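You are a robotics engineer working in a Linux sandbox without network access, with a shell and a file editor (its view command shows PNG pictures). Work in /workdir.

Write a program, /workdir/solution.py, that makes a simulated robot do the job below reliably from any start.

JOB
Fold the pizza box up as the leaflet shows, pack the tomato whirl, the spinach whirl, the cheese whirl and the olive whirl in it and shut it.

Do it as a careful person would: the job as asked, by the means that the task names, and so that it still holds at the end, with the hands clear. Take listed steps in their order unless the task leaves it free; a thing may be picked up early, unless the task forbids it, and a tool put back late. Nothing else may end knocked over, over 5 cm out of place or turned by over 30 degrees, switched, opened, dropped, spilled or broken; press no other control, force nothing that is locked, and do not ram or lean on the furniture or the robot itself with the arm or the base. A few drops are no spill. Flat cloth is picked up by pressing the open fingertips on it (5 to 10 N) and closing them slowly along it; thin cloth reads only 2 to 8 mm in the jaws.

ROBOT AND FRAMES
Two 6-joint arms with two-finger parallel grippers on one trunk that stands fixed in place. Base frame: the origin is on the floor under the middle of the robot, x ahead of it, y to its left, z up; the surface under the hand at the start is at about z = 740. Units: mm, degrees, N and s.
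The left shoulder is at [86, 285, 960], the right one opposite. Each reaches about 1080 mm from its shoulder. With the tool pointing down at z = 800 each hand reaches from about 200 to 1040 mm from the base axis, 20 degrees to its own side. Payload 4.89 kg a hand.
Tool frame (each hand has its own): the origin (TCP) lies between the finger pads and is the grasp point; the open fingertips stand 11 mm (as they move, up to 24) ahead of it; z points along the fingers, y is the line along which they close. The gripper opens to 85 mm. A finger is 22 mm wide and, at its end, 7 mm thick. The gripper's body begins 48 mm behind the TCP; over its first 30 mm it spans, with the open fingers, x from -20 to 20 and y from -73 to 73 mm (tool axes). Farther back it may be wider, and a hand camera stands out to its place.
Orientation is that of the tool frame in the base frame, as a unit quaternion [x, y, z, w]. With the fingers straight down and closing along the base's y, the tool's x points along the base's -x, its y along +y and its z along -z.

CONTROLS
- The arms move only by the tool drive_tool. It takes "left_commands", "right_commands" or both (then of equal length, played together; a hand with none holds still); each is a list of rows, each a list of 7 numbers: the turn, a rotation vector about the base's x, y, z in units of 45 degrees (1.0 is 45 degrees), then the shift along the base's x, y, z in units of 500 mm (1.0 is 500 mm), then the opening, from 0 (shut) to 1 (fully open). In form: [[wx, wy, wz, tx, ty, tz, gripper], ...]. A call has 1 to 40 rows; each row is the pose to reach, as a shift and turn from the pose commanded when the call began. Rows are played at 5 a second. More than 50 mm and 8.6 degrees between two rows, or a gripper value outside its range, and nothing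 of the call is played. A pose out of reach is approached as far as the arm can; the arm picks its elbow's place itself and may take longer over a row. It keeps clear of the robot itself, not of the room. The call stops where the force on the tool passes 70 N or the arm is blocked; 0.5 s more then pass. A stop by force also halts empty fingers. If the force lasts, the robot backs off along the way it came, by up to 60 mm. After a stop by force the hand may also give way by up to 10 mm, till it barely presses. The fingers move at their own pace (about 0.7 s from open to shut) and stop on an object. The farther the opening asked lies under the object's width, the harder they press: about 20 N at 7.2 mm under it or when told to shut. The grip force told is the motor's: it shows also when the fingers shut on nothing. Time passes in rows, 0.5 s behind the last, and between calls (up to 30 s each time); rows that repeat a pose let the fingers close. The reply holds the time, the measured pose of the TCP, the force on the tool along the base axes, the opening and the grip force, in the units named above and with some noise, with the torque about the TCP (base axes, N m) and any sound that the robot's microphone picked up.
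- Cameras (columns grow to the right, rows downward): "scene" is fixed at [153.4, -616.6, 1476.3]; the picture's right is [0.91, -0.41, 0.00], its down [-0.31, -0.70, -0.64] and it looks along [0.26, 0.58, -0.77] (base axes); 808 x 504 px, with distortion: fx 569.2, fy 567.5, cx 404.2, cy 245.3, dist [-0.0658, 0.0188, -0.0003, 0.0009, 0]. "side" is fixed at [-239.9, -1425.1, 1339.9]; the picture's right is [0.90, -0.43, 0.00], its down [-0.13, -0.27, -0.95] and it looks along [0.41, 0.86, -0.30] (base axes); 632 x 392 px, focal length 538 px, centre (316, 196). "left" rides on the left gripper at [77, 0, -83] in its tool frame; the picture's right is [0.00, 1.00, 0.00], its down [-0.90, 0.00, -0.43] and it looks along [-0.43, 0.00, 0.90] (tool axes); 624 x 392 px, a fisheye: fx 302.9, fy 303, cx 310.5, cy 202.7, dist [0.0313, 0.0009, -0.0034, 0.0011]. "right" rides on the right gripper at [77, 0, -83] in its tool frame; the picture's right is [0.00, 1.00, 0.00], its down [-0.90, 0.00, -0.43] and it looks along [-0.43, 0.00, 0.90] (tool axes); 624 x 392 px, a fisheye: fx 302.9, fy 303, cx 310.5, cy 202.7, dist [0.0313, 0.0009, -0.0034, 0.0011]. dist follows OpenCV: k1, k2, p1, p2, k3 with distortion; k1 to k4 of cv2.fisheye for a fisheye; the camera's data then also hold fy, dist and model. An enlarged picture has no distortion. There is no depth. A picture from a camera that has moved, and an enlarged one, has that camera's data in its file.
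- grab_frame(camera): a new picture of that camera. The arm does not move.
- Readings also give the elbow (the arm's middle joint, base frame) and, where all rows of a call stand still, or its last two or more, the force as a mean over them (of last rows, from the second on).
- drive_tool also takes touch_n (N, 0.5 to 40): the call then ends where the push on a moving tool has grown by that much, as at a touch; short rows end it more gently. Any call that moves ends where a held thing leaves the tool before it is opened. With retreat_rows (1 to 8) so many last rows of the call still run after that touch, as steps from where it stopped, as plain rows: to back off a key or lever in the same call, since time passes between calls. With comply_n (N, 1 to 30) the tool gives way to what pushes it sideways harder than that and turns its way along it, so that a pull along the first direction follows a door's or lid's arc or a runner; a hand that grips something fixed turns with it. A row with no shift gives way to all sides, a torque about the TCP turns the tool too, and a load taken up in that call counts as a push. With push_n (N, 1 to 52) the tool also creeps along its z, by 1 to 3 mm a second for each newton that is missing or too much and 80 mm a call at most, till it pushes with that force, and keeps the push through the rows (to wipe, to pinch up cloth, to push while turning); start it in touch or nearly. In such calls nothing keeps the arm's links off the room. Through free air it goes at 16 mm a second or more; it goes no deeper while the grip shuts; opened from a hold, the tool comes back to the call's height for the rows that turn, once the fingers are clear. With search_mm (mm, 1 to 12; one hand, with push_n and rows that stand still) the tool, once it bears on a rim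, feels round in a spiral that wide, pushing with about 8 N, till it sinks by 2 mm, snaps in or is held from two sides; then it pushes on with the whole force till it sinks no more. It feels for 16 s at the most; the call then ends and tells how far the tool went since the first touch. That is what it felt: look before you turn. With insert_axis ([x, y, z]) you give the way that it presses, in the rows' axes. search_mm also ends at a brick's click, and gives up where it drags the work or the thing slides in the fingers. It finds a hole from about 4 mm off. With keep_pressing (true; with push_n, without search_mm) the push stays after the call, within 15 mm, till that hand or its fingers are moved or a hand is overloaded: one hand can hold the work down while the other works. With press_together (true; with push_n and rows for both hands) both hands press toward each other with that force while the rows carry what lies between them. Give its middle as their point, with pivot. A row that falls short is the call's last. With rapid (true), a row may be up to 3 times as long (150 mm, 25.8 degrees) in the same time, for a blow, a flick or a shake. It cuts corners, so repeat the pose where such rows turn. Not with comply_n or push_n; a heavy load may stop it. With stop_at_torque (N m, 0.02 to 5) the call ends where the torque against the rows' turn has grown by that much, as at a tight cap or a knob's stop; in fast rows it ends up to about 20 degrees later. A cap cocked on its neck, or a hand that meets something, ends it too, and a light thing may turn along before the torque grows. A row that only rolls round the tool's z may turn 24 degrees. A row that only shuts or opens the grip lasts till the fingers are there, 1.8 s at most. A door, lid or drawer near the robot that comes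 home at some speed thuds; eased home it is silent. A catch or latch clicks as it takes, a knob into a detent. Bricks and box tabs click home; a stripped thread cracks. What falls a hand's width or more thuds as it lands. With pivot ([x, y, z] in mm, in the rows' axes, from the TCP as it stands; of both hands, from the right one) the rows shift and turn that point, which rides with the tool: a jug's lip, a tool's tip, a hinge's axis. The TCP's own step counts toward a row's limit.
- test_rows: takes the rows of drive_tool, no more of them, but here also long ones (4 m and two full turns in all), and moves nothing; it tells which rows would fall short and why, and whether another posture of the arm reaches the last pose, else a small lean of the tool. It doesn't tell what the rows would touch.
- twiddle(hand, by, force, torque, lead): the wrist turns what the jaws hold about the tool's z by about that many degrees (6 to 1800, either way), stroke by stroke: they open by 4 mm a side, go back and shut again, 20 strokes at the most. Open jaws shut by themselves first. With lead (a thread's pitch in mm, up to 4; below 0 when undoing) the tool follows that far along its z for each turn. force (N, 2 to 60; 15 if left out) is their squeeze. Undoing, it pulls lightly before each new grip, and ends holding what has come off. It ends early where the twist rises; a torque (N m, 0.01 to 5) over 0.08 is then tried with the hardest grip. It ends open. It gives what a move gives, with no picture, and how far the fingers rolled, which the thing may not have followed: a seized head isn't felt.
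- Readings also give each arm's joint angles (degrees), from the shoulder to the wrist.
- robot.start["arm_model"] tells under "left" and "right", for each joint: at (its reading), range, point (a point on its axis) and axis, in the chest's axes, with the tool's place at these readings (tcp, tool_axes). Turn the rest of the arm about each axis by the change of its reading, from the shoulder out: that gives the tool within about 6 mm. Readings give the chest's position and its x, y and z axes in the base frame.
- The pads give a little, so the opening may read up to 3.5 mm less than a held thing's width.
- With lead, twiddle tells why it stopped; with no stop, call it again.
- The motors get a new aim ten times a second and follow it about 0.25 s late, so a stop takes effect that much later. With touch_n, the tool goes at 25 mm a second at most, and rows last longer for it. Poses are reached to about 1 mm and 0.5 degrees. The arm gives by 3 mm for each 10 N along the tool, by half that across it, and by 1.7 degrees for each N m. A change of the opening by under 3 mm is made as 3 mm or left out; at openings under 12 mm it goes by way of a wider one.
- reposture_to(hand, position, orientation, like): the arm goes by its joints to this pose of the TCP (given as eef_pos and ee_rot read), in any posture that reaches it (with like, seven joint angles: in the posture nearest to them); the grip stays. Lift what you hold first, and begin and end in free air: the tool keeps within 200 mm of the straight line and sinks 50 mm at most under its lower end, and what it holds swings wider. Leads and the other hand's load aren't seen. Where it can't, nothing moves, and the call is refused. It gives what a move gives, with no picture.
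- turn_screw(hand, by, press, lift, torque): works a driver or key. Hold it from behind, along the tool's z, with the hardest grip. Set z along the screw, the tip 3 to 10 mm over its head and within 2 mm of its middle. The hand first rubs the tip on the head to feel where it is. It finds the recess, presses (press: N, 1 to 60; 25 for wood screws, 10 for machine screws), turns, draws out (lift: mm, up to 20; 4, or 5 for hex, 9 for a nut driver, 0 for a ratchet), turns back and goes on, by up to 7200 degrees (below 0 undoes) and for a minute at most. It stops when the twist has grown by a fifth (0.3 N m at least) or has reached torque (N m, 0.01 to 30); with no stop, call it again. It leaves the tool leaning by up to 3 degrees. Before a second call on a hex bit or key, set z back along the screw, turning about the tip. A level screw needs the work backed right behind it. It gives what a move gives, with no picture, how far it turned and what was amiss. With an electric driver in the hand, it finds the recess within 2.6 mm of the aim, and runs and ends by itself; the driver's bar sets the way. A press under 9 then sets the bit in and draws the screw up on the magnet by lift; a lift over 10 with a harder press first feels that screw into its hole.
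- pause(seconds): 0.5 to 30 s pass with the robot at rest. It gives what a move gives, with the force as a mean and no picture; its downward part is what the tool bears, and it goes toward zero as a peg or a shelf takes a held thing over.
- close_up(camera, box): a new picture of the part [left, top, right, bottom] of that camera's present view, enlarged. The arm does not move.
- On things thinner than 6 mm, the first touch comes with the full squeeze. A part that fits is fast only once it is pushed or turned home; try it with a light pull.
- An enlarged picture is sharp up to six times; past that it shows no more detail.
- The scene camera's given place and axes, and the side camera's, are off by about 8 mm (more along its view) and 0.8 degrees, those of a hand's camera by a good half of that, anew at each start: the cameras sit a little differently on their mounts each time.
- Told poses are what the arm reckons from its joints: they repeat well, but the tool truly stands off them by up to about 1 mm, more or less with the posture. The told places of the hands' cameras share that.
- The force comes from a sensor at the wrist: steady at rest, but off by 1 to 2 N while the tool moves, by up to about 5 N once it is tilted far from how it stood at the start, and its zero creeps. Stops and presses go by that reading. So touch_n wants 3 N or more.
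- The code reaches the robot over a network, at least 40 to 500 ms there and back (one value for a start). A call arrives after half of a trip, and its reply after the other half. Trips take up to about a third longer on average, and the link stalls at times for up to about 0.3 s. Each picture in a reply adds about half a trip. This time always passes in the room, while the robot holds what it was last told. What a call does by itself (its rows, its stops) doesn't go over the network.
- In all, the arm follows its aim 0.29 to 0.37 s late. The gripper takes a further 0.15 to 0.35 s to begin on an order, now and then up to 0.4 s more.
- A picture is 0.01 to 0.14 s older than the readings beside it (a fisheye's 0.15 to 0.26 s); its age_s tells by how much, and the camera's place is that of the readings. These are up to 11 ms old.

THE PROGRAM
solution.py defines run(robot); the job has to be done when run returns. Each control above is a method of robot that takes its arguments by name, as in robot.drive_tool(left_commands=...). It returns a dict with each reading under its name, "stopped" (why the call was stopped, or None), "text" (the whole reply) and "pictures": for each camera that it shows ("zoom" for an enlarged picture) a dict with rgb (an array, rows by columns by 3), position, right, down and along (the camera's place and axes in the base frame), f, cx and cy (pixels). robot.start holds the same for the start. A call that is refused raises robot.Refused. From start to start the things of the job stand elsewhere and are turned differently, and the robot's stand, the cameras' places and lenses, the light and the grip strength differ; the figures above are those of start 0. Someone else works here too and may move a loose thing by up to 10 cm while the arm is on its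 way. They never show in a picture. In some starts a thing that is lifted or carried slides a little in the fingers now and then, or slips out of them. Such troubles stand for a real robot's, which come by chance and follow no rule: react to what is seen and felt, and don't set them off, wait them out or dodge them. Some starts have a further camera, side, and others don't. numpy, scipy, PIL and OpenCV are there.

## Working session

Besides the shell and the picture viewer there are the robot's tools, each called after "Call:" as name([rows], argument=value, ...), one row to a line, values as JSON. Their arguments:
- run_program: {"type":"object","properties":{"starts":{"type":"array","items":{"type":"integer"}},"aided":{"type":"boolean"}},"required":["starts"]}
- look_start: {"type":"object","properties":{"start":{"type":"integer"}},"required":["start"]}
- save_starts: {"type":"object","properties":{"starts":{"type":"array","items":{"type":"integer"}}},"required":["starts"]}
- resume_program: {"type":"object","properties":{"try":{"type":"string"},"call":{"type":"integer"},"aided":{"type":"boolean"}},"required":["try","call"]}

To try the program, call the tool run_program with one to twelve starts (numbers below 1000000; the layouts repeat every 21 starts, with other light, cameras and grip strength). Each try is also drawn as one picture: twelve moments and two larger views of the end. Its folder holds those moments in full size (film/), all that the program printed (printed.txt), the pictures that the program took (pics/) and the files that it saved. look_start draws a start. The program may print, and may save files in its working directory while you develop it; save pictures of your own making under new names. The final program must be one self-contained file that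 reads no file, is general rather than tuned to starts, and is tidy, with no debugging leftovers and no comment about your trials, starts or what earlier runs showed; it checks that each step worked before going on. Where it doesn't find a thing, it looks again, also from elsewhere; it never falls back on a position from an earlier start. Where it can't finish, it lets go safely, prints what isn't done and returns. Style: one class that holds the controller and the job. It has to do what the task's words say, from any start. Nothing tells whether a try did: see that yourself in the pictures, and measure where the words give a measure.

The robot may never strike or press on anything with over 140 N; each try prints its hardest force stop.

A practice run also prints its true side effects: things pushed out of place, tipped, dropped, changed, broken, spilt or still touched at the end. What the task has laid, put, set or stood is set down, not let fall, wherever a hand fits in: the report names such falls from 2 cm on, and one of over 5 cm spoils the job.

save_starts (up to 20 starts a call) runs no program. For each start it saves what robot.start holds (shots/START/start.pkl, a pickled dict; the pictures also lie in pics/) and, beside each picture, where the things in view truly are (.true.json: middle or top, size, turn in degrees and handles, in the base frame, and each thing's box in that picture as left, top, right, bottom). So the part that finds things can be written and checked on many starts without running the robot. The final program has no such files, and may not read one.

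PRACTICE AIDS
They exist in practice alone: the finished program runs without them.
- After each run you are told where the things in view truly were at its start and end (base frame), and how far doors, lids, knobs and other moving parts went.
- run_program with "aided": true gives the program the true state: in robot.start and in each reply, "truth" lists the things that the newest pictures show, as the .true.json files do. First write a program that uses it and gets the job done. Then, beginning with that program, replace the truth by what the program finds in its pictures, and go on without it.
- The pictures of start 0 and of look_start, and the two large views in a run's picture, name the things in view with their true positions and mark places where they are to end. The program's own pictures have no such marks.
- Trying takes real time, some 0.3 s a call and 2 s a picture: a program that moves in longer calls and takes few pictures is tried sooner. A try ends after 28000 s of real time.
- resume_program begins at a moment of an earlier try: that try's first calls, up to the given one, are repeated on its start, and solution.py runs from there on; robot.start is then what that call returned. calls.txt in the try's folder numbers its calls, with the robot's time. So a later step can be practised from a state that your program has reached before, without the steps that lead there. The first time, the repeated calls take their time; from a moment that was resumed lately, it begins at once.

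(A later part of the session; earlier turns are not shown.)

```bash
cd /workdir && cat src/e_steps.py src/f_job.py src/z_dev.py
```

```text
    # ---------------------------------------------------------------- the plans for the folds

    @staticmethod
    def hold_at(hand, x, y, swing):
        """The pose in which a hand holds the blank down, leaning to its own end and swung toward the robot."""
        return Way(vec(x, y, 2.2), turn(Z, END[hand] * swing) @ tool(90 * END[hand], 0, 20 * END[hand]), HEEL,
                   force=HOLDING_FORCE, step=8)

    @staticmethod
    def take_edge(hand, push, squeeze):
        """Moves that feel for the table beside an edge and then, just clear of the table, for the edge."""
        beside = push(out=8, step=5)
        down = [beside._replace(point=beside.point - .6 * Z, force=3 * Z)] if beside.point[2] < 1 else []
        return [Move(**{hand: [raised(beside, 100), raised(beside, 8), *(down or [beside])]}, feels=bool(down)),
                Move(**{hand: [beside, push(step=4), push(squeeze=squeeze, step=3)]}, feels=True)]

    def plan_fold(self, name, edge, top, pause, angles, hand, lean, swing):
        """Lifts a panel by friction on its edge, then bends it over far enough to stay up once it has sprung back."""
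        panel, holder = PANELS[name], OTHER[hand]
        axes = tool(180, -lean) if panel.outward[1] else tool(90 * END[hand], 0, lean * END[hand])
        at = leading(axes, -panel.outward - Z)
        bending = CREASE_TORQUE / (edge @ panel.outward - panel.crease)
        start = angles[name] - 4 if angles[name] > 9 else 0

        def push(angle=start, out=0, squeeze=0, bend=0, step=40):
            point, turned = on_panel(name, edge + out * panel.outward + .6 * Z, {name: angle})
            return Way(point, axes, at, force=turned @ (squeeze * panel.outward - bend * bending * Z), step=step)

        lift = [push(angle, 0, 20 - angle / 16, min(1, (angle - start) / 22)) for angle in np.arange(start + 5, 81, 5)]
        over = [push(angle, -6.5, bend=.75) for angle in np.arange(top, 85, -7)[::-1]]
        back = [push(angle, -6.5) for angle in np.linspace(top, min(75, top / 2), 6)]
        hold = self.hold_at(holder, 0, 62 * END[holder] if panel.parent == 'floor' else -170, swing)
        return Plan(holder, hold, [*self.take_edge(hand, push, 20), Move(**{hand: lift + over}, pause=pause),
                                   Move(**{hand: [*back, push(min(75, top / 2) - 12, 5), raised(push(min(75, top / 2) - 12, 5), 80)]})])

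    def plan_ear(self, flank, hand, top, angles, lean, swing):
        """Sweeps an ear round its upright crease into the box."""
        name, holder = f"{flank} {'front' if hand == 'left' else 'back'} ear", OTHER[hand]
        axes = tool(90 * END[hand], -lean)

        def push(angle):
            height = np.interp(angle, (60, 100), (18, 2))
            point, turned = on_panel(name, vec(FLANKS[flank] * (SIDE + height), END[hand] * (EAR + 38), 0),
                                     {**angles, name: angle})
            inward = turned @ Z
            return Way(point - inward * ((FINGER_CORNERS - TIP) @ axes.T @ inward).max(), axes)

        return Plan(holder, self.hold_at(holder, 0, 62 * END[holder], swing), [
            Move(**{hand: [raised(push(-15), 80), *map(push, [-15, *np.linspace(0, top, 11)])]}, pause=5),
            Move(**{hand: [*map(push, np.linspace(top, 62, 6)), raised(push(62), 90)]})])

    def plan_wall(self, name, hand, width, radius, top, down_to, angles, flank, lean, swing):
        """Stands the front or the back wall up by friction on a side edge of what hangs on it, and lets it down again."""
        holder, end, outward = OTHER[hand], END[hand], FLANKS[flank] * X
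        axes = tool(180, 0, end * lean)
        at = leading(axes, -outward - Z)
        start = angles[name] - 3 if angles[name] > 8 else 0

        def push(angle=start, out=0, squeeze=0, bend=0, step=40):
            point, turned = on_panel(name, (width + out) * outward + (FRONT + radius) * end * Y + .6 * Z, {name: angle})
            return Way(point, axes, at, force=turned @ (squeeze * outward - bend * CREASE_TORQUE / radius * Z), step=step)

        up = [push(angle, -angle / 45, 10, min(1, (angle - start) / 25)) for angle in np.arange(top, start, -4)[::-1]]
        down = [push(angle, angle / 60 - 3.5, 10, max(angle / 40 - 1.4, -1)) for angle in np.arange(down_to, top, 6)[::-1]]
        return Plan(holder, self.hold_at(holder, 0, 36 * end, swing), [
            *self.take_edge(hand, push, 10), Move(**{hand: up}, pause=2),
            Move(**{hand: [*down, push(down_to, 10), raised(push(down_to, 10), 80)]})])

    def plan_roll(self, angles, flank, swing):
        """Bends the inner wall over the ears, then pinches it against the front wall till its tabs are in the slots."""
        side = FLANKS[flank]
        over, inside = tool(90, 11 * side), tool(-90, -13 * side, -22)
        toe = leading(over, -Y - Z)

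        def bend(y, z, force=0 * Z, step=40, at=toe):
            return Way(vec(43 * side, y, z), over, at, force=force, step=step)

        def tuck(angle, force):
            point, turned = on_panel('inner wall', vec(-43 * side, 174.4, 0), {'front wall': 90, 'wall top': 90, 'inner wall': angle})
            return Way(point, inside, TOE, force=-force * turned @ Z, step=6)

        def back_up(y, z, force=0 * Z, tilt=35, step=40):
            return Way(vec(-43 * side, y, z), tool(90, 0, tilt), force=force, step=step)

        def inner(y, z, force=0 * Z, step=40):
            return Way(vec(-43 * side, y, z), inside, TOE, force=force, step=step)

        if angles['wall top'] + angles['inner wall'] < 35:
            bending = [bend(175, 120), bend(175, 55), *(bend(88 + 103 * cos(a), 103 * sin(a) - 10) for a in range(45, 91, 9)),
                       bend(76, 95, 3 * Y, 8), bend(58, 95, 3 * (Y + Z), 8), bend(46, 95, 3 * Y + 5 * Z, 6),
                       *(bend(91.5 - 54.5 * sin(a), 49.2 + 54.5 * cos(a) + 1.5 * sin(a), 4 / sin(a) * Z, 6, toe + 9 * X)
                         for a in range(35, 86, 10))]
        else:
            bending = [bend(155, 120), bend(155, 45), bend(110, 52, 3 * Y, 10), bend(85, 58, 3 * Y, 8), bend(32, 55, 4 * Z, 8)]
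        hold = self.hold_at('right', 0, -62, swing)
        pinch = [(angle, np.interp(angle, (0, 40, 70, 90), (6, 12, 14, 17))) for angle in range(0, 91, 10)]
        return Plan('right', hold, [
            Move(left=bending),
            Move(right=[raised(hold, 68), inner(0, 90), inner(54, 80), inner(54, 61, 4 * Z, 6)]),
            Move(left=[bend(40, 72, at=TIP), bend(100, 78, at=TIP), back_up(100, 72), back_up(92, 58),
                       back_up(88.5, 54, 2 * Y + 3 * Z, step=4)]),
            Move(left=[back_up(88, np.interp(a, (0, 40, 70), (54, 53, 50)), vec(0, f * sin(a), 4 + .7 * f * sin(a))) for a, f in pinch],
                 right=[tuck(a, f) for a, f in pinch]),
            Move(left=[back_up(88, 50.5, vec(0, 16, force), tilt, 2) for tilt, force in ((22, 26), (12, 34))], right=[tuck(90, 19)]),
            Move(left=[back_up(88, 50.5, 32 * Z, 12)], right=[tuck(90, 0), inner(50, 20, step=10), inner(20, 40)]),
            Move(left=[back_up(88, 51, 36 * Z, 0)]),
            Move(left=[back_up(88, 70, tilt=0), back_up(120, 150, tilt=0)], right=[inner(20, 60), inner(-60, 150)])])

    def plan_lid_up(self, angles, flank, swing):
        """Takes the lid by a wing, stands the back wall up and sets the lid's crease a little."""
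        side, name = FLANKS[flank], flank + ' wing'

        def pinch(back, lid, wing=75, grip=0, out=0):
            point, _ = on_panel(name, vec(side * (WING + 22 + out), -LID - 70, CARD / 2), {'back wall': back, 'lid': lid, name: wing})
            tilt = back + lid
            axes = turn(X, -tilt) @ turn(Y, side * (90 - wing)) @ turn(X, tilt) @ tool(-90, 0, np.interp(tilt, (0, 90), (-15, 35)))
            return Way(point, axes, 14 * Z, grip, step=40 if out else 15)

        start, rest = (angles['back wall'], angles['lid'], 60), (42, 12, 60)
        hold = Way(vec(-25 * side, 50, 2.2), turn(Z, swing) @ tool(90, -10 * side, 25), HEEL, force=HOLDING_FORCE, step=8)
        return Plan('left', hold, [
            Move(right=[pinch(*start, 45, out) for out in (80, 25, 0)]),
            Move(right=[pinch(*start, grip) for grip in (20, 0, 0, 0, 0)]),
            Move(right=[pinch(back, 0) for back in np.linspace(start[0], 90, 9)], pause=5),
            Move(right=[pinch(88, 10), pinch(75, 22), pinch(60, 28), pinch(*rest[:2]), pinch(*rest)]),
            Move(right=[*(pinch(*rest, grip) for grip in (20, 45, 45, 45)), pinch(*rest, 45, 45), pinch(*rest, 45, 80)])])

    def plan_whirl(self, source, spot, angles, hand, azimuth, lean, turned):
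        """Takes a whirl between the fingers, softly, and sets it down in the box."""
        def at(place, azimuth, height, grip, step=40):
            return Way(place + height * Z, turn(Z, azimuth) @ tool(0, lean), 0 * Z, grip, step=step)

        pick, put = partial(at, source, azimuth), partial(at, spot, 180 - END[hand] * turned)
        return Plan(None, None, [Move(**{hand: ways}) for ways in (
            [pick(115, 68), pick(62, 68), pick(32, 68, 10)], [pick(32, 47)] * 6,
            [pick(44, 47, 6), pick(92, 47)], [put(92, 47, 30)], [put(45, 47), put(26, 47, 6)],
            [*[put(26, 60)] * 4, put(60, 60, 15), put(115, 60)])])

    def plan_drag(self, angles, left_swing, right_swing):
        """Both hands press on the blank, far apart, so that it slides with them."""
        presses = {'left': self.hold_at('left', -30, 110, left_swing), 'right': self.hold_at('right', -30, -250, right_swing)}
        return Plan(None, None, [Move(**{hand: [raised(way, 90), raised(way, 12), way._replace(point=way.point + .6 * Z, force=12 * Z, step=4)]
                                         for hand, way in presses.items()})])

    def plan_tuck(self, angles, far, lean):
        """Both hands squeeze the wings in and carry the lid forward till the wings are between the sides."""
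        def squeeze(back, lid, x, force=0, step=15):
            ways = {}
            for hand in HANDS:
                sign = 1 if hand == far else -1
                point, _ = on_panel('lid', vec(sign * x, -LID - 125, CARD / 2 + 17), {'back wall': back, 'lid': lid})
                ways[hand] = Way(point, tool(180, 15 * sign, lean * END[hand]), TIP + 11 * sign * X,
                                 force=sign * force * X, step=step)
            return ways

        def both(*poses):
            return Move(**{hand: [pose[hand] for pose in poses] for hand in HANDS})

        def above(pose):
            return {hand: raised(way, 70) for hand, way in pose.items()}

        start = vec(angles['back wall'], angles['lid'])
        return Plan(None, None, [
            both(above(squeeze(*start, 118)), squeeze(*start, 118, step=30)),
            both(squeeze(*start, 102, step=8), squeeze(*start, 75, 6, 4)),
            both(*(squeeze(*(start + (vec(88, 42) - start) * t), 75, 6, 8) for t in np.linspace(.125, 1, 8))),
            both(*(squeeze(88, lid, 75, 6, 6) for lid in (50, 57, 64))),
            both(squeeze(88, 70, 75, 6, 6)),
            both(squeeze(88, 70, 95, step=5), above(squeeze(88, 70, 110)))])

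    def plan_shut(self, angles, lean):
        """One hand is a shoehorn on the front wall while the other presses the lid down."""
        def horn(y, z, force=0, step=40):
            return Way(vec(0, y, z), tool(90, -lean, 20), TOE, force=force * Z, step=step)

        def press(lid, force=0):
            point, _ = on_panel('lid', vec(0, -LID - 100, 0), {'back wall': 90, 'lid': lid})
            return Way(point + 11 * abs(sin(72 - lid)) * Z, tool(-90, 0, -18), force=force * Z, step=8)

        start = min(angles['lid'], 70) - 10
        return Plan(None, None, [
            Move(left=[horn(130, 170), horn(110, 75), horn(75, 62), horn(75, 55.7, 10, 3)],
                 right=[raised(press(start), 60), raised(press(start), 60), raised(press(start), 10)]),
            Move(right=[press(lid, 3) for lid in np.linspace(start, 75, 5)]),
            Move(right=[press(79, 3), press(82, 3)]),
            Move(left=[horn(75, 57, step=3), horn(95, 60, step=8), horn(130, 130)]),
            Move(right=[press(86, 5), press(90, 5), press(91, 12)], pause=6),
            Move(right=[raised(press(90), 10, 8), raised(press(90), 100)])])

    def folding_steps(self):
        """The leaflet's steps up to the open box."""
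        leans, swings = (0, 15, 30), (0, 30, 60)
        steps = [Step(f'{flank} side', partial(self.plan_fold, f'{flank} side', sign * 129.8 * X, 136, 6),
                      dict(hand=HANDS[::sign], lean=leans, swing=swings), {f'{flank} side': 80}, {f'{flank} side': (70, 100)})
                 for flank, sign in FLANKS.items()]
        steps += [Step(f'{flank} {end} ear', partial(self.plan_ear, flank, hand, top), dict(lean=(0, 10, 20), swing=swings),
                       {f'{flank} {end} ear': rest}, {f'{flank} {end} ear': (60, 120)})
                  for end, hand, top, rest in (('back', 'right', 153, 89), ('front', 'left', 138, 82)) for flank in FLANKS]
        steps += [Step('front wall', partial(self.plan_wall, 'front wall', 'left', 77, 85, 92, 55),
                       dict(flank=['near', 'far'], lean=leans, swing=swings), {'front wall': 50}, {'front wall': (35, 95)}),
                  Step('inner wall', self.plan_roll, dict(flank=FLANKS, swing=swings),
                       {'front wall': 90, 'wall top': 90, 'inner wall': 90, 'far side': 89, 'near side': 89}, {'front wall': (82, 98)}),
                  Step('back wall', partial(self.plan_wall, 'back wall', 'right', 116.7, 120, 96, 6),
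                       dict(flank=['near', 'far'], lean=leans, swing=swings), {'back wall': 10})]
        steps += [Step(f'{flank} wing', partial(self.plan_fold, f'{flank} wing', vec(sign * 116.7, -238, 0), 96, .5),
                       dict(hand=['right'], lean=leans, swing=swings), {f'{flank} wing': 52}, {f'{flank} wing': (40, 70)})
                  for flank, sign in FLANKS.items()]
        steps += [Step('flap', partial(self.plan_fold, 'flap', -337 * Y, 153, 6), dict(hand=['right'], lean=leans, swing=swings),
                       {'flap': 88}, {'flap': (78, 105)}),
                  Step('lid', self.plan_lid_up, dict(flank=['near', 'far'], swing=swings), {'back wall': 40, 'lid': 6},
                       {'back wall': (28, 90)})]
        return steps

    def closing_steps(self):
        return [Step('wings in', self.plan_tuck, dict(far=HANDS[::-1], lean=(12, 24, 36)),
                     {'back wall': 90, 'lid': 57, 'far wing': 87, 'near wing': 87}, {'back wall': (80, 100), 'lid': (45, 80)}),
                Step('lid shut', self.plan_shut, dict(lean=(0, 10, 20)), {'lid': 91}, {'lid': (86, 98)})]

    # ---------------------------------------------------------------- looking about

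    def measure(self, views, changed=()):
        """Fits the box's place and its bent panels to the pictures, and says whether they show it so."""
        for name in changed:
            self.search(views, **{name: [self.state[name], *range(0, 110, 8)]})
< truncated lines 226-230 >
...from where the hands are; if it is not where it was, looks for it."""
        before, views = dict(self.state), self.look()
        if self.measure(views, changed):
            return
        self.state = before
        for attempt in range(3):
            self.find_box(views, (120, 120, 30), 40)
            if self.measure(views, changed):
                return
            self.travel(**{hand: self.box_lookout(hand, above=150 + 30 * attempt, swivel=40 * (attempt - 1)) for hand in HANDS})
            views = self.look()
        raise Trouble('the box is not to be seen as it should be')

    def survey(self):
        """Finds the blank, learns how the hand cameras sit on their mounts, and finds the table's edge."""
        first = [self.make_view(camera, data) for camera, data in self.robot.start['pictures'].items() if camera != 'side']
        for swivels in ((-60, 60, 0), (-40, 70, 15), (-70, 40, -15)):
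            self.state.update(x=650., y=-100., yaw=0.)
            self.find_box(first, (300, 420, 60), 60)
            views = []
            for swivel, above in zip(swivels, (170, 130, 90)):
                self.travel(**{hand: self.box_lookout(hand, above=above, swivel=END[hand] * swivel) for hand in HANDS})
                views += self.look()
            self.find_box(views, (20, 20, 6), 20)
            mounts = {(hand, i): 5 if i < 3 else .7 for hand in HANDS for i in range(6)}
            support, _ = self.fit(views, {'x': 15, 'y': 15, 'yaw': 5, **mounts})
            self.table_edge = self.find_table_edge(views)
            if support['all'] > .85 and self.table_edge:
                return
            first = views[-2:] + self.look(['scene'])
        raise Trouble('the blank or the table is not to be seen')

    def seek_whirls(self, names):
        """Looks where the whirls were last seen and then about the table, till the named ones are found."""
        axes, origin = self.box_frame()
        places = [self.whirls[name] for name in names if name in self.whirls][:1]
        places += [origin + axes @ vec(x, y, 0) for x, y in ((0, 340), (-100, 420), (80, 420), (0, 200), (0, 0), (-60, -350))]
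        missing = set(names)
        for place in places:
            hand = min(HANDS, key=lambda hand: length(ARM_BASE[hand] - place) - 60 * END[hand])
            self.travel(**{hand: self.lookout(hand, place, 150)})
            found = self.find_whirls(*self.look([hand]))
            self.whirls.update(found)
            missing -= set(found)
            if not missing:
                return
        raise Trouble(f'not to be seen: {", ".join(sorted(missing))} whirl')

    # ---------------------------------------------------------------- making room

    def best_place(self, steps):
        """The place for the blank from which all steps are best reached, clear of the whirls and the back of the table."""
        heading, distance = self.table_edge
        inward, along, _ = turn(Z, heading).T
        start = self.place()
        grid = np.array(list(product(np.arange(80, 126, 15), np.arange(-150, 151, 15), np.arange(-24, 25, 4))))
        centres = (distance + grid[:, :1]) * inward + (start[:2] @ along[:2] + grid[:, 1:2]) * along
        places = np.column_stack([centres[:, :2], heading + grid[:, 2]])
        cost = (120 - grid[:, 0]) / 10 + np.abs(grid[:, 1]) / 50 + np.abs(grid[:, 2]) / 4

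        def outline(places, points):
            return self.placed({'box': (points, np.eye(3), 0)}, places)['box'][0]

        cost += 5 * shortfall(distance + 265 - (outline(places, self.rim[::3]) @ inward).max(1), 10)
        cost += 5 * shortfall(outline(places, vec(-30, -170, 0)[None])[:, 0] @ inward - distance, 30)
        whirls = np.array(list(self.whirls.values()))
        for t, wanted in ((.3, 60), (.6, 70), (1, 95)):
            gap = self.gap(outline(start + t * (places - start), self.rim[::3]), np.zeros(1), whirls, 0)
            cost += 10 * shortfall(gap, wanted)
        keep = np.argsort(cost)[:400]
        places, cost, angles = places[keep], cost[keep], dict(FLAT)
        for step in steps:
            cost += np.min([rank + self.stretch(self.placed({hand: (tcp[::3], axes[::3], grip) for hand, (tcp, axes, grip) in tracks.items()},
                                                            places)).max(1) for _, rank, tracks in self.variants(step, angles)], 0)
            angles.update(step.leaves)
        return places[cost.argmin()]

    def drag_to(self, goal):
        """Slides the flat blank to its working place."""
        step = Step('drag', self.plan_drag, dict(left_swing=(0, 30, 60), right_swing=(0, 30)))
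        for _ in range(3):
            if (np.abs(goal - self.place()) < (10, 10, 2.5)).all():
                return
            path = np.linspace(self.place(), goal, 7)
            down = step.planner(self.state, **self.choose(step, path)).moves[0]
            self.travel(**{hand: self.in_base(getattr(down, hand)[0]) for hand in HANDS})
            self.locate()
            path = np.linspace(self.place(), goal, 7)
            self.play(down)
            self.go(Move(*([self.in_base(ways[-1]._replace(step=12), place) for place in path] for ways in down[:2])))
            self.state.update(zip(PLACE, goal))
            self.travel(**{hand: self.box_lookout(hand) for hand in HANDS})
            self.locate()

    # ---------------------------------------------------------------- the job

    def take_hold(self, plan):
        """Puts the holding hand down on the box, and looks again, since it may have been moved meanwhile."""
        holder, worker = plan.holder, OTHER[plan.holder]
        for _ in range(3):
            self.travel(**{holder: self.in_base(raised(plan.hold, 100)), worker: self.box_lookout(worker, plan.hold)})
            self.locate()
            before = self.place()
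            self.play(Move(**{holder: [raised(plan.hold, 100), raised(plan.hold, 12), plan.hold]}))
            self.holder, self.hold = holder, plan.hold
            self.locate()
            if self.holder and length(self.place() - before) < 8:
                return
        raise Trouble('the box does not keep still')

    def back_off(self):
        """Lifts both hands straight up, slowly at first."""
        self.holder = self.hold = None
        self.go(Move(*([raised(self.stands[hand], 15, 8), raised(self.stands[hand], 70, 25)] for hand in HANDS)))

    def work(self, step):
        """Does a step, looks at the result, and does it again if need be."""
        for _ in range(3):
            choices = self.choose(step)
            plan = step.planner(self.state, **choices)
            if plan.holder and not (plan.holder == self.holder and np.allclose(plan.hold.point, self.hold.point)
                                    and np.allclose(plan.hold.axes, self.hold.axes)):
                self.take_hold(plan)
                plan = step.planner(self.state, **choices)
            self.travel(**{hand: self.in_base(getattr(plan.moves[0], hand)[0]) for hand in HANDS if getattr(plan.moves[0], hand)})
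            try:
                self.play(*plan.moves)
            except Trouble as trouble:
                print(f'{step.name}: {trouble}')
                self.back_off()
            self.state.update(step.leaves)
            self.travel(**{hand: self.box_lookout(hand, self.hold) for hand in HANDS if hand != self.holder})
            self.locate(step.leaves)
            if all(low <= self.state[name] <= high for name, (low, high) in step.limits.items()):
                return
        raise Trouble(f'{step.name}: it does not stay as it should')

    def park(self, *hands):
        self.travel(**{hand: Way(PARKED[hand], tool(180)) for hand in hands})

    def pack(self, name):
        """Picks a whirl up and sets it down in its corner of the box."""
        for _ in range(4):
            self.seek_whirls([name])
            axes, origin = self.box_frame()
            source = (self.whirls[name] - origin) @ axes
            others = np.array([(place - origin) @ axes for other, place in self.whirls.items() if other != name])
            azimuths = np.arange(90, 271, 15)
            fingers = source + 45 * np.array([[turn(Z, azimuth) @ (side * Y) for side in (1, -1)] for azimuth in azimuths])
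            free = np.minimum(self.gap(fingers, np.zeros(1), others, 0), 62) - np.abs(azimuths - 180) / 30
            step = Step(name, partial(self.plan_whirl, source, SPOTS[name]),
                        dict(hand=HANDS, azimuth=azimuths[np.argsort(-free)[:4]], lean=(0, 10, 20), turned=(45, -45)))
            choices = self.choose(step)
            hand = choices['hand']
            moves = step.planner(self.state, **choices).moves
            self.travel(**{hand: self.in_base(getattr(moves[0], hand)[0]), OTHER[hand]: Way(PARKED[OTHER[hand]], tool(180))})
            for move in moves:
                try:
                    self.play(move)
                except Trouble as trouble:
                    print(f'{name} whirl: {trouble}')
            self.travel(**{hand: self.lookout(hand, origin, 150)})
            found = self.find_whirls(*self.look([hand]), height=13)
            self.whirls.update(found)
            if name in found and self.inside(found[name]):
                return
        raise Trouble(f'the {name} whirl is not in the box')

    def do_job(self):
        folding, closing = self.folding_steps(), self.closing_steps()
        self.survey()
        self.seek_whirls(SPIRALS)
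        self.drag_to(self.best_place(folding + closing))
        for step in folding:
            self.work(step)
        for name in SPIRALS:
            self.pack(name)
        self.travel(**{hand: self.box_lookout(hand) for hand in HANDS})
        self.locate()
        for step in closing:
            self.work(step)
        self.park(*HANDS)


def run(robot):
    PizzaBoxPacker(robot).do_job()


np.set_printoptions(precision=1, suppress=True, linewidth=250)
TRUE_NAMES = {n: 'pizza box ' + n.replace('far', 'left').replace('near', 'right').replace('wing', 'lid wing').replace('flap', 'lid flap') for n in PANELS}
SHORT = {n: ''.join(w[0] for w in n.split()) if ' ' in n else n[:3] for n in PANELS}
PIV = {'front wall': (0, 86.5), 'back wall': (0, -86.5), 'left side': (81.5, 0), 'right side': (-81.5, 0), 'pizza box': (0, 0)}


class Dev(PizzaBoxPacker):
    truth, verbose, calls, only = [], True, 0, None

    def call(self, control, **arguments):
        reply = super().call(control, **arguments)
        self.calls += 1
        if reply.get('truth'): self.truth = reply['truth']
        if control == 'grab_frame': self.seen_truth.update({t['name']: t for t in reply.get('truth') or []})
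        odd = [l for l in reply['text'].split('\n') if l and not l.startswith(('left_', 'right_', 'time_s', 'chest', 'stops so')) and 'joints allow' not in l]
        if odd and control == 'drive_tool': print('   >>', ' '.join(odd)[:260])
        return reply

    def true_state(self, things):
        now = {t['name']: t for t in things}
        state = {n: now[k]['now'] for n, k in TRUE_NAMES.items() if k in now and 'now' in now[k]}
        now = {k.replace('pizza box ', ''): t for k, t in now.items()}
        a, b = [q for n, q in PIV.items() if n in now], [now[n].get('pivot', now[n]['centre'])[:2] for n in PIV if n in now]
        if len(a) >= 3:
            a, b = np.array(a, float), np.array(b, float); am, bm = a.mean(0), b.mean(0)
            H = (a - am).T @ (b - bm); yaw = np.degrees(np.arctan2(H[0, 1] - H[1, 0], H[0, 0] + H[1, 1]))
            state['place'] = vec(*(bm - turn(Z, yaw)[:2, :2] @ am), yaw)
        return state

    def look(self, cameras=HANDS):
        self.seen_truth = {}
        views = super().look(cameras)
        self.pictures = getattr(self, 'pictures', []) + [(self.calls - len(views) + i + 1, v.camera) for i, v in enumerate(views)]
        self.save()
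        return views

    def save(self):
        import pickle
        self.notes = getattr(self, 'notes', {})
        self.notes[self.calls] = dict(state=dict(self.state), truth=dict(self.seen_truth), reading={k: v for k, v in self.reading.items() if k.startswith(HANDS)},
                                      grey=dict(self.grey), whirls=dict(self.whirls), edge=self.table_edge, aimed=dict(self.aimed),
                                      stands={h: tuple(w) for h, w in self.stands.items()}, holder=self.holder, hold=self.hold and tuple(self.hold))
        pickle.dump(self.notes, open('notes.pkl', 'wb'))

    def fit(self, views, leeway):
        result = super().fit(views, leeway)
        true = self.true_state(self.seen_truth.values())
        print(' fit#%d %.2f' % (self.calls, result[0]['all']), self.place(), 'err', self.place() - true['place'] if 'place' in true else '',
              ' '.join('%s=%.0f/%s' % (SHORT[n], self.state[n], '%.0f' % true[n] if n in true else '?') for n in PANELS
                       if abs(self.state[n]) > 1 or abs(true.get(n, 0)) > 1), 't%.0f' % self.reading['time_s'])
        self.save()
        return result

    def find_whirls(self, view, height=20):
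        found = super().find_whirls(view, height)
        print(' whirls#%d' % self.calls, *('%s %s' % (n, (p - self.seen_truth[n + ' whirl']['centre'])[:2] if n + ' whirl' in self.seen_truth else p[:2]) for n, p in found.items()))
        return found

    playing = False

    def play(self, *moves):
        self.playing = True
        try:
            super().play(*moves)
        finally:
            self.playing = False

    def go(self, move):
        before = self.true_state(self.truth)
        try:
            super().go(move)
        finally:
            if self.verbose and self.playing:
                axes, origin = self.box_frame(); out = []; true = self.true_state(self.truth)
                for hand in HANDS:
                    if getattr(move, hand):
                        way = getattr(move, hand)[-1]; p, R = self.pose(hand)
                        out += [hand[0], (p + R @ way.at - way.point) @ axes, self.force(hand) @ axes]
                        if way.grip or way.at[2] < 20: out += ['o%.1f g%.1f' % (self.reading[hand + '_opening'], self.reading[hand + '_grip_force'])]
                print('  #%d' % self.calls, *out, ' '.join('%s=%.0f' % (SHORT[n], true[n]) for n in PANELS if n in true and abs(true[n] - before.get(n, 0)) > 2),
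                      self.place() - true['place'] if 'place' in true else '')

    def choose(self, step, places=None):
        choices = super().choose(step, places)
        print('STEP', step.name, '#%d' % self.calls, *('%s=%s' % kv for kv in choices.items()), 't%.0f' % self.reading['time_s'])
        return choices

    def best_place(self, steps):
        place = super().best_place(steps)
        print('edge', vec(*self.table_edge), 'place', place, 'mounts', *(vec(*(self.state[h, i] for i in range(6))) for h in HANDS))
        return place


def run(robot):
    Dev(robot).do_job()
```

```bash
cd /workdir && cat src/d_vision.py src/d_wfind.py; sed -n 1,20p src/f_job.py; cat res.sh build.sh; ls dev runs
```

```text
    # ---------------------------------------------------------------- the box in the pictures

    @staticmethod
    def sample_rims(spacing=5.):
        """Points round every panel of the flat blank, and the panel that each belongs to."""
        points, owners = [], []
        for index, panel in enumerate(PANELS.values()):
            corners = np.array([(x, y, 0.) for x, y in panel.outline])
            for a, b in zip(corners, np.roll(corners, -1, 0)):
                count = int(np.ceil(np.linalg.norm(b - a) / spacing))
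                points += list(np.linspace(a, b, count, endpoint=False))
                owners += [index] * count
        return np.array(points), np.array(owners)

    def rim_points(self, state):
        """The rim points on the card's two faces, in the base frame."""
        axes, shifts = (np.array(part)[self.rim_panel] for part in zip(*(panel_frame(name, state) for name in PANELS)))
        outer = np.einsum('nij,nj->ni', axes, self.rim) + shifts
        box_axes, origin = self.box_frame([state[name] for name in PLACE])
        return origin + np.stack([outer, outer + CARD * axes[..., 2]]) @ box_axes.T

    @staticmethod
    def camera_pose(camera, data, state):
        """A camera's place and axes, corrected for how it sits on its mount."""
        mount = np.array([state[camera, i] for i in range(6)])
        axes = np.array([data['right'], data['down'], data['along']], float).T
        return data['position'] + axes @ mount[:3], axes @ turn(mount[3:])

    def project(self, view, points, state=None):
        data = view.data
        position, axes = self.camera_pose(view.camera, data, state or self.state)
        x, y, z = np.moveaxis((points - position) @ axes, -1, 0)
        k = data.get('dist', np.zeros(5))
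        if data.get('model') == 'fisheye':
            radius = np.hypot(x, y) + 1e-9
            angle = np.minimum(np.arctan2(radius, z), 1.7)
            scale = angle * np.polyval([*k[3::-1], 1], angle ** 2) / radius
            a, b = x * scale, y * scale
        else:
            a, b = np.clip([x, y] / np.maximum(z, 1), -1.5, 1.5)
            square = a * a + b * b
            scale = np.polyval([k[4], k[1], k[0], 1], square)
            a, b = (a * scale + 2 * k[2] * a * b + k[3] * (square + 2 * a * a),
                    b * scale + 2 * k[3] * a * b + k[2] * (square + 2 * b * b))
        return np.stack([data['f'] * a + data['cx'], data.get('fy', data['f']) * b + data['cy']], -1)

    @staticmethod
    def sample(image, pixels, outside=0.):
        return map_coordinates(image, [pixels[..., 1], pixels[..., 0]], order=1, cval=outside)

    def make_view(self, camera, data):
        """Marks how much like card each pixel's colour is, and which pixels the arms leave free."""
        rgb = cv2.GaussianBlur(data['rgb'].astype(np.float32), (0, 0), .6) + 4
        tint, light = np.log(rgb[..., 0] / rgb[..., 2]), rgb.max(2)
        dark = light < .3 * np.percentile(light, 90)
        tint -= self.grey.setdefault(camera, np.percentile(tint[~dark], 40))
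        card = np.clip(tint / CARD_TINT, 0, 1)
        seen = (~dark | (cv2.blur(card, (5, 5)) > .6)).astype(np.uint8)
        view = View(camera, data, rgb, tint, card, seen)
        position, axes = self.camera_pose(camera, data, self.state)
        ring = np.linspace(0, 360, 16, endpoint=False)[:, None]
        for hand in HANDS:
            for centre, radius in zip(*self.balls(hand, *self.pose(hand), self.reading[hand + '_opening'])):
                ray = centre - position
                if ray @ axes[:, 2] > radius:
                    right = unit(np.cross(axes[:, 1], ray))
                    circle = centre + (radius + 2) * (cos(ring) * right + sin(ring) * np.cross(unit(ray), right))
                    cv2.fillPoly(seen, [self.project(view, circle).astype(np.int32)], 0)
        return view._replace(seen=seen.astype(np.float32))

    def look(self, cameras=HANDS):
        return [self.make_view(camera, self.call('grab_frame', camera=camera)['pictures'][camera]) for camera in cameras]

    def cover(self, view, pixels):
        """The pixels that the box covers, given where its rim points lie in the picture."""
        mask = np.zeros(view.card.shape, np.uint8)
        for face in np.round(pixels * 8).astype(np.int32):
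            for outline in np.split(face, np.flatnonzero(np.diff(self.rim_panel)) + 1):
                cv2.fillPoly(mask, [outline], 1, shift=3)
        return mask

    def search(self, views, **choices):
        """Takes into the state that combination of the choices with which the box best covers the card in the pictures."""
        votes = [(2 * view.card - 1) * view.seen * ((view.data['position'][2] - TABLE) / view.data['f']) ** 2 for view in views]

        def merit(state):
            points = self.rim_points(state)[1:]
            covered = sum(cv2.sumElems(cv2.copyTo(vote, self.cover(view, self.project(view, points, state))))[0]
                          for view, vote in zip(views, votes))
            return covered - 4 * sum(abs(state[name] - self.state[name]) for name in choices)

        self.state = max(({**self.state, **dict(zip(choices, values))} for values in product(*choices.values())), key=merit)

    def find_edges(self, view, points, reach):
        """Pairs the rim points on the box's silhouette with the card's edges, looked for up to reach pixels away."""
        pixels = self.project(view, points)
        mask = self.cover(view, pixels).astype(np.float32)
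        ahead, behind = np.roll(pixels[0], -1, 0) - pixels[0], pixels[0] - np.roll(pixels[0], 1, 0)
        straight = np.flatnonzero((dot(unit(ahead), unit(behind)) > .95) & (np.linalg.norm(ahead, axis=1) > 1))
        normal = unit(ahead + behind)[straight] @ [[0, 1], [-1, 0]]
        index, normal = np.tile(straight, 2), np.vstack([normal, -normal])
        face = (dot(pixels[1, index] - pixels[0, index], normal) > 0).astype(int)
        line = lambda offsets: pixels[face, index][:, None] + np.asarray(offsets)[:, None] * normal[:, None]
        free = ((self.sample(mask, line([2, 4, 6])).max(1) < .3)
                & (self.sample(view.seen, line([-5, -2, 2, 5])).min(1) > .9))
        index, normal, face = index[free], normal[free], face[free]
        offsets = np.arange(-reach - 4, reach + 5)
        card, seen = self.sample(view.card, line(offsets)), self.sample(view.seen, line(offsets))
        windows = np.lib.stride_tricks.sliding_window_view(card, 9, 1)
        steps = windows[..., :4].mean(2) - windows[..., 5:].mean(2)
        steps *= np.lib.stride_tricks.sliding_window_view(seen, 9, 1).min(2) > .9
        best = np.argmax(steps - .15 * np.abs(offsets[4:-4]) / reach, 1)
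        rows = np.arange(len(best))
        inside, outside = windows[rows, best, :2].mean(1), windows[rows, best, 7:].mean(1)
        share = (windows[rows, best, 2:7] - outside[:, None]) / np.maximum(inside - outside, .3)[:, None]
        miss = offsets[4:-4][best] + share.sum(1) - 2.5
        return face, index, normal, dot(pixels[face, index], normal) + miss, steps[rows, best] > .55

    def fit(self, views, leeway):
        """Fits the named parts of the state, each within about its leeway, to the card's edges.

        Returns the share of each panel's silhouette that was found, and how exact each fitted value is.
        """
        leeway = {'blur': .5, **leeway}
        names, spread = list(leeway), np.array(list(leeway.values()))
        before = np.array([self.state[name] for name in names])
        for reach in (14, 10, 7, 5, 4, 3, 3):
            points = self.rim_points(self.state)
            edges = [self.find_edges(view, points, reach) for view in views]

            def misses(state):
                moved = self.rim_points(state)
                return np.concatenate([dot(self.project(view, moved[face, index], state), normal) + state['blur'] - target
                                       for view, (face, index, normal, target, _) in zip(views, edges)])

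            miss, found = misses(self.state), np.concatenate([edge[4] for edge in edges])
            slopes = np.array([misses({**self.state, name: self.state[name] + .01}) - miss for name in names]).T / .01
            offset = np.array([self.state[name] for name in names]) - before
            change = np.zeros(len(names))
            for _ in range(4):
                weight = found / (1 + ((miss + slopes @ change) / (reach / 4)) ** 2) / 4
                variance = np.linalg.inv(slopes.T * weight @ slopes + np.diag(spread ** -2.))
                change = -variance @ (slopes.T @ (weight * miss) + offset / spread ** 2)
            self.state.update({name: self.state[name] + step for name, step in zip(names, change)})
        owner = self.rim_panel[np.concatenate([edge[1] for edge in edges])]
        matched = found & (np.abs(miss) < 2.5)
        support = {name: (matched[owner == i].sum() + .5) / ((owner == i).sum() + 1) for i, name in enumerate(PANELS)}
        support['all'] = matched.sum() / (len(matched) + 10)
        return support, dict(zip(names, np.sqrt(np.diag(variance))))

    def find_box(self, views, spans, step):
        """Looks for the box within the spans (x, y, yaw) round its last place, from coarse to fine."""
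        spans, step = vec(*spans), vec(step, step, step / 3)
        while step[0] > 4:
            counts = np.ceil(spans / step)
            self.search(views, **{name: self.state[name] + np.arange(-count, count + 1) * size
                                  for name, count, size in zip(PLACE, counts, step)})
            spans, step = step, step / 2

    def find_table_edge(self, views):
        """The table's edge toward the robot, as its heading and distance from the base: a long, sharp drop in light."""
        origin = self.box_frame()[1]
        depths, sideways = np.arange(-480, -30, 3.), np.arange(-400, 401, 16.)
        best, edge = 0, None
        for heading in np.arange(-70, 71, 1.):
            inward, along, _ = turn(Z, heading).T
            votes = 0
            for view in views:
                pixels = self.project(view, origin + depths[:, None, None] * inward + sideways[:, None] * along)
                light = self.sample(view.rgb[..., 2], pixels, 1.)
                bare = self.sample(view.seen * (view.card < .5), pixels) > .9
                drop = 1 - light[:-3] / light[3:]
                drop -= np.maximum(np.abs(np.roll(drop, -4, 0)), 0)
                votes = np.maximum(votes, np.clip(drop * 5, 0, 1) * bare[3:] * bare[:-3])
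            votes = np.convolve(votes.sum(1), np.ones(3) / 3, 'same')
            if votes.max() > best:
                best, edge = votes.max(), (heading, origin @ inward + depths[votes.argmax()] + 4.5)
        return edge if best > 12 else None

    def find_whirls(self, view, height=20):
        """The whirls in a picture, by name: round, more orange than what lies about them, with a spiral of their colour."""
        pitch, steps = 1.5, np.arange(-240, 241)
        below = self.camera_pose(view.camera, view.data, self.state)[0] * (X + Y) + TABLE * Z
        points = below + pitch * (steps[:, None, None] * X + steps[:, None] * Y)
        pixels = self.project(view, points + height * Z)
        colours = np.log(np.stack([self.sample(view.rgb[..., i], pixels, 4.) for i in range(3)], -1))
        tint, seen = self.sample(view.tint, pixels), self.sample(view.seen, pixels)
        radius = pitch * np.hypot(*np.mgrid[-26:27, -26:27])

        def mean(image, inner, outer):
            ring = (inner <= radius) & (radius <= outer)
            return cv2.filter2D(image.astype(np.float32), -1, ring / ring.sum())

        dough = cv2.morphologyEx(colours[..., 0] + 2 * np.clip(tint, 0, .7), cv2.MORPH_CLOSE, np.ones((3, 3)))
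        contrast = (mean(dough, 21, 25) - mean(dough, 29, 33)) * (mean(tint > .52, 0, 24) > .75) * (mean(seen, 0, 24) > .8)
        detail = colours - cv2.GaussianBlur(colours, (0, 0), 3)
        found = {}
        while contrast.max() > .2:
            centre = points[np.unravel_index(contrast.argmax(), contrast.shape)]
            distance = length(points - centre)
            spiral = detail[distance < 17].std(0)
            name = max(SPIRALS, key=lambda kind: unit(SPIRALS[kind]) @ spiral)
            if length(spiral) > .12 and (contrast.max() > .55 or self.inside(centre)):
                found.setdefault(name, centre)
            contrast[distance < 48] = 0
        return found

    def inside(self, point):
        axes, origin = self.box_frame()
        return np.abs((point - origin) @ axes)[:2].max() < 62

    # ---------------------------------------------------------------- looking about

    def measure(self, views, changed=()):
        """Fits the box's place and its bent panels to the pictures, and says whether they show it so."""
        for name in changed:
            self.search(views, **{name: [self.state[name], *range(0, 110, 8)]})
        leeway = {'x': 4, 'y': 4, 'yaw': 2, **{name: 10 if name in changed else 3 for name in PANELS if self.state[name] or name in changed}}
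        return self.fit(views, leeway)[0]['all'] > .7

    def locate(self, changed=()):
        """Looks at the box from where the hands are; if it is not where it was, looks for it."""
        before, views = dict(self.state), self.look()
        if self.measure(views, changed):
            return
        self.state = before
        for attempt in range(3):
            self.find_box(views, (120, 120, 30), 40)
            if self.measure(views, changed):
                return
#!/bin/bash
# ./res.sh RUN CALL extra.py : dev build that starts from the noted state of that call; extra.py defines go_on(job)
cd /workdir
python3 - "$1" "$2" > /tmp/state.py <<'PY'
import pickle, sys, base64
notes = pickle.load(open(f'runs/{sys.argv[1]}/notes.pkl', 'rb')); call = int(sys.argv[2])
assert call in notes, sorted(notes)
print(f'''
NOTE = {base64.b64encode(pickle.dumps(notes[call]))!r}
def run(robot):
    import pickle, base64
    n = pickle.loads(base64.b64decode(NOTE))
    class Shim:
        Refused = robot.Refused
        start = {{**n['reading'], 'time_s': 0}}
        def __getattr__(self, k): return getattr(robot, k)
    job = Dev(Shim()); job.calls = {call}
    job.state.update(n['state']); job.grey, job.whirls, job.table_edge, job.aimed = n['grey'], n['whirls'], n['edge'], n['aimed']
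    job.stands = {{h: Way(*w) for h, w in n['stands'].items()}}; job.holder, job.hold = n['holder'], n['hold'] and Way(*n['hold'])
    job.truth = list(n['truth'].values()); job.seen_truth = {{}}
    job.steps = {{s.name: s for s in job.folding_steps() + job.closing_steps()}}
    go_on(job)
''')
PY
./build.sh dev $3 /tmp/state.py
#!/bin/bash
# ./build.sh -> final; ./build.sh dev [extra.py] -> with logging
cd /workdir
if [ "$1" = dev ]; then shift; cat src/[a-y]_*.py src/z_dev.py "$@" > solution.py; else cat src/[a-y]_*.py > solution.py; fi
python3 -m py_compile solution.py && wc -l solution.py
dev:
e1.py
e2.py
e3.py
e4.py
e5.py
e6.py
f1.py
f2.py
f3.py
g1.py
g2.py
g3.py
g4.py
g5.py
g6.py
h1.py
h2.py
h3.py
h4.py
h5.py
k1.py
k2.py
k3.py
k4.py
lib0.py
lib1.py
lib2.py
mont.py
off.py
offl.py
t1.py
t10.py
t11.py
t12.py
t13.py
t2.py
t3.py
t4.py
t5.py
t6.py
t7.py
t8.py
t9.py
vtest0.py

runs:
003_start0
004_start10
005_start1
006_start1
007_start1
008_start1
009_start1
010_start5
011_start5
012_start5
013_start1
013_start5
014_start1
014_start5
015_start1
015_start5
016_start5
017_start5
018_start5
019_start5
021_start5
022_start5
023_start5
024_start5
025_start5
026_start5
027_start5
028_start5
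029_start5
030_start5
031_start5
032_start5
033_start5
034_start5
035_start5
036_start5
037_start5
038_start5
039_start5
040_start5
041_start15
041_start5
041_start7
042_start5
043_start5
044_start5
045_start5
046_start0
046_start15
046_start5
046_start7
```

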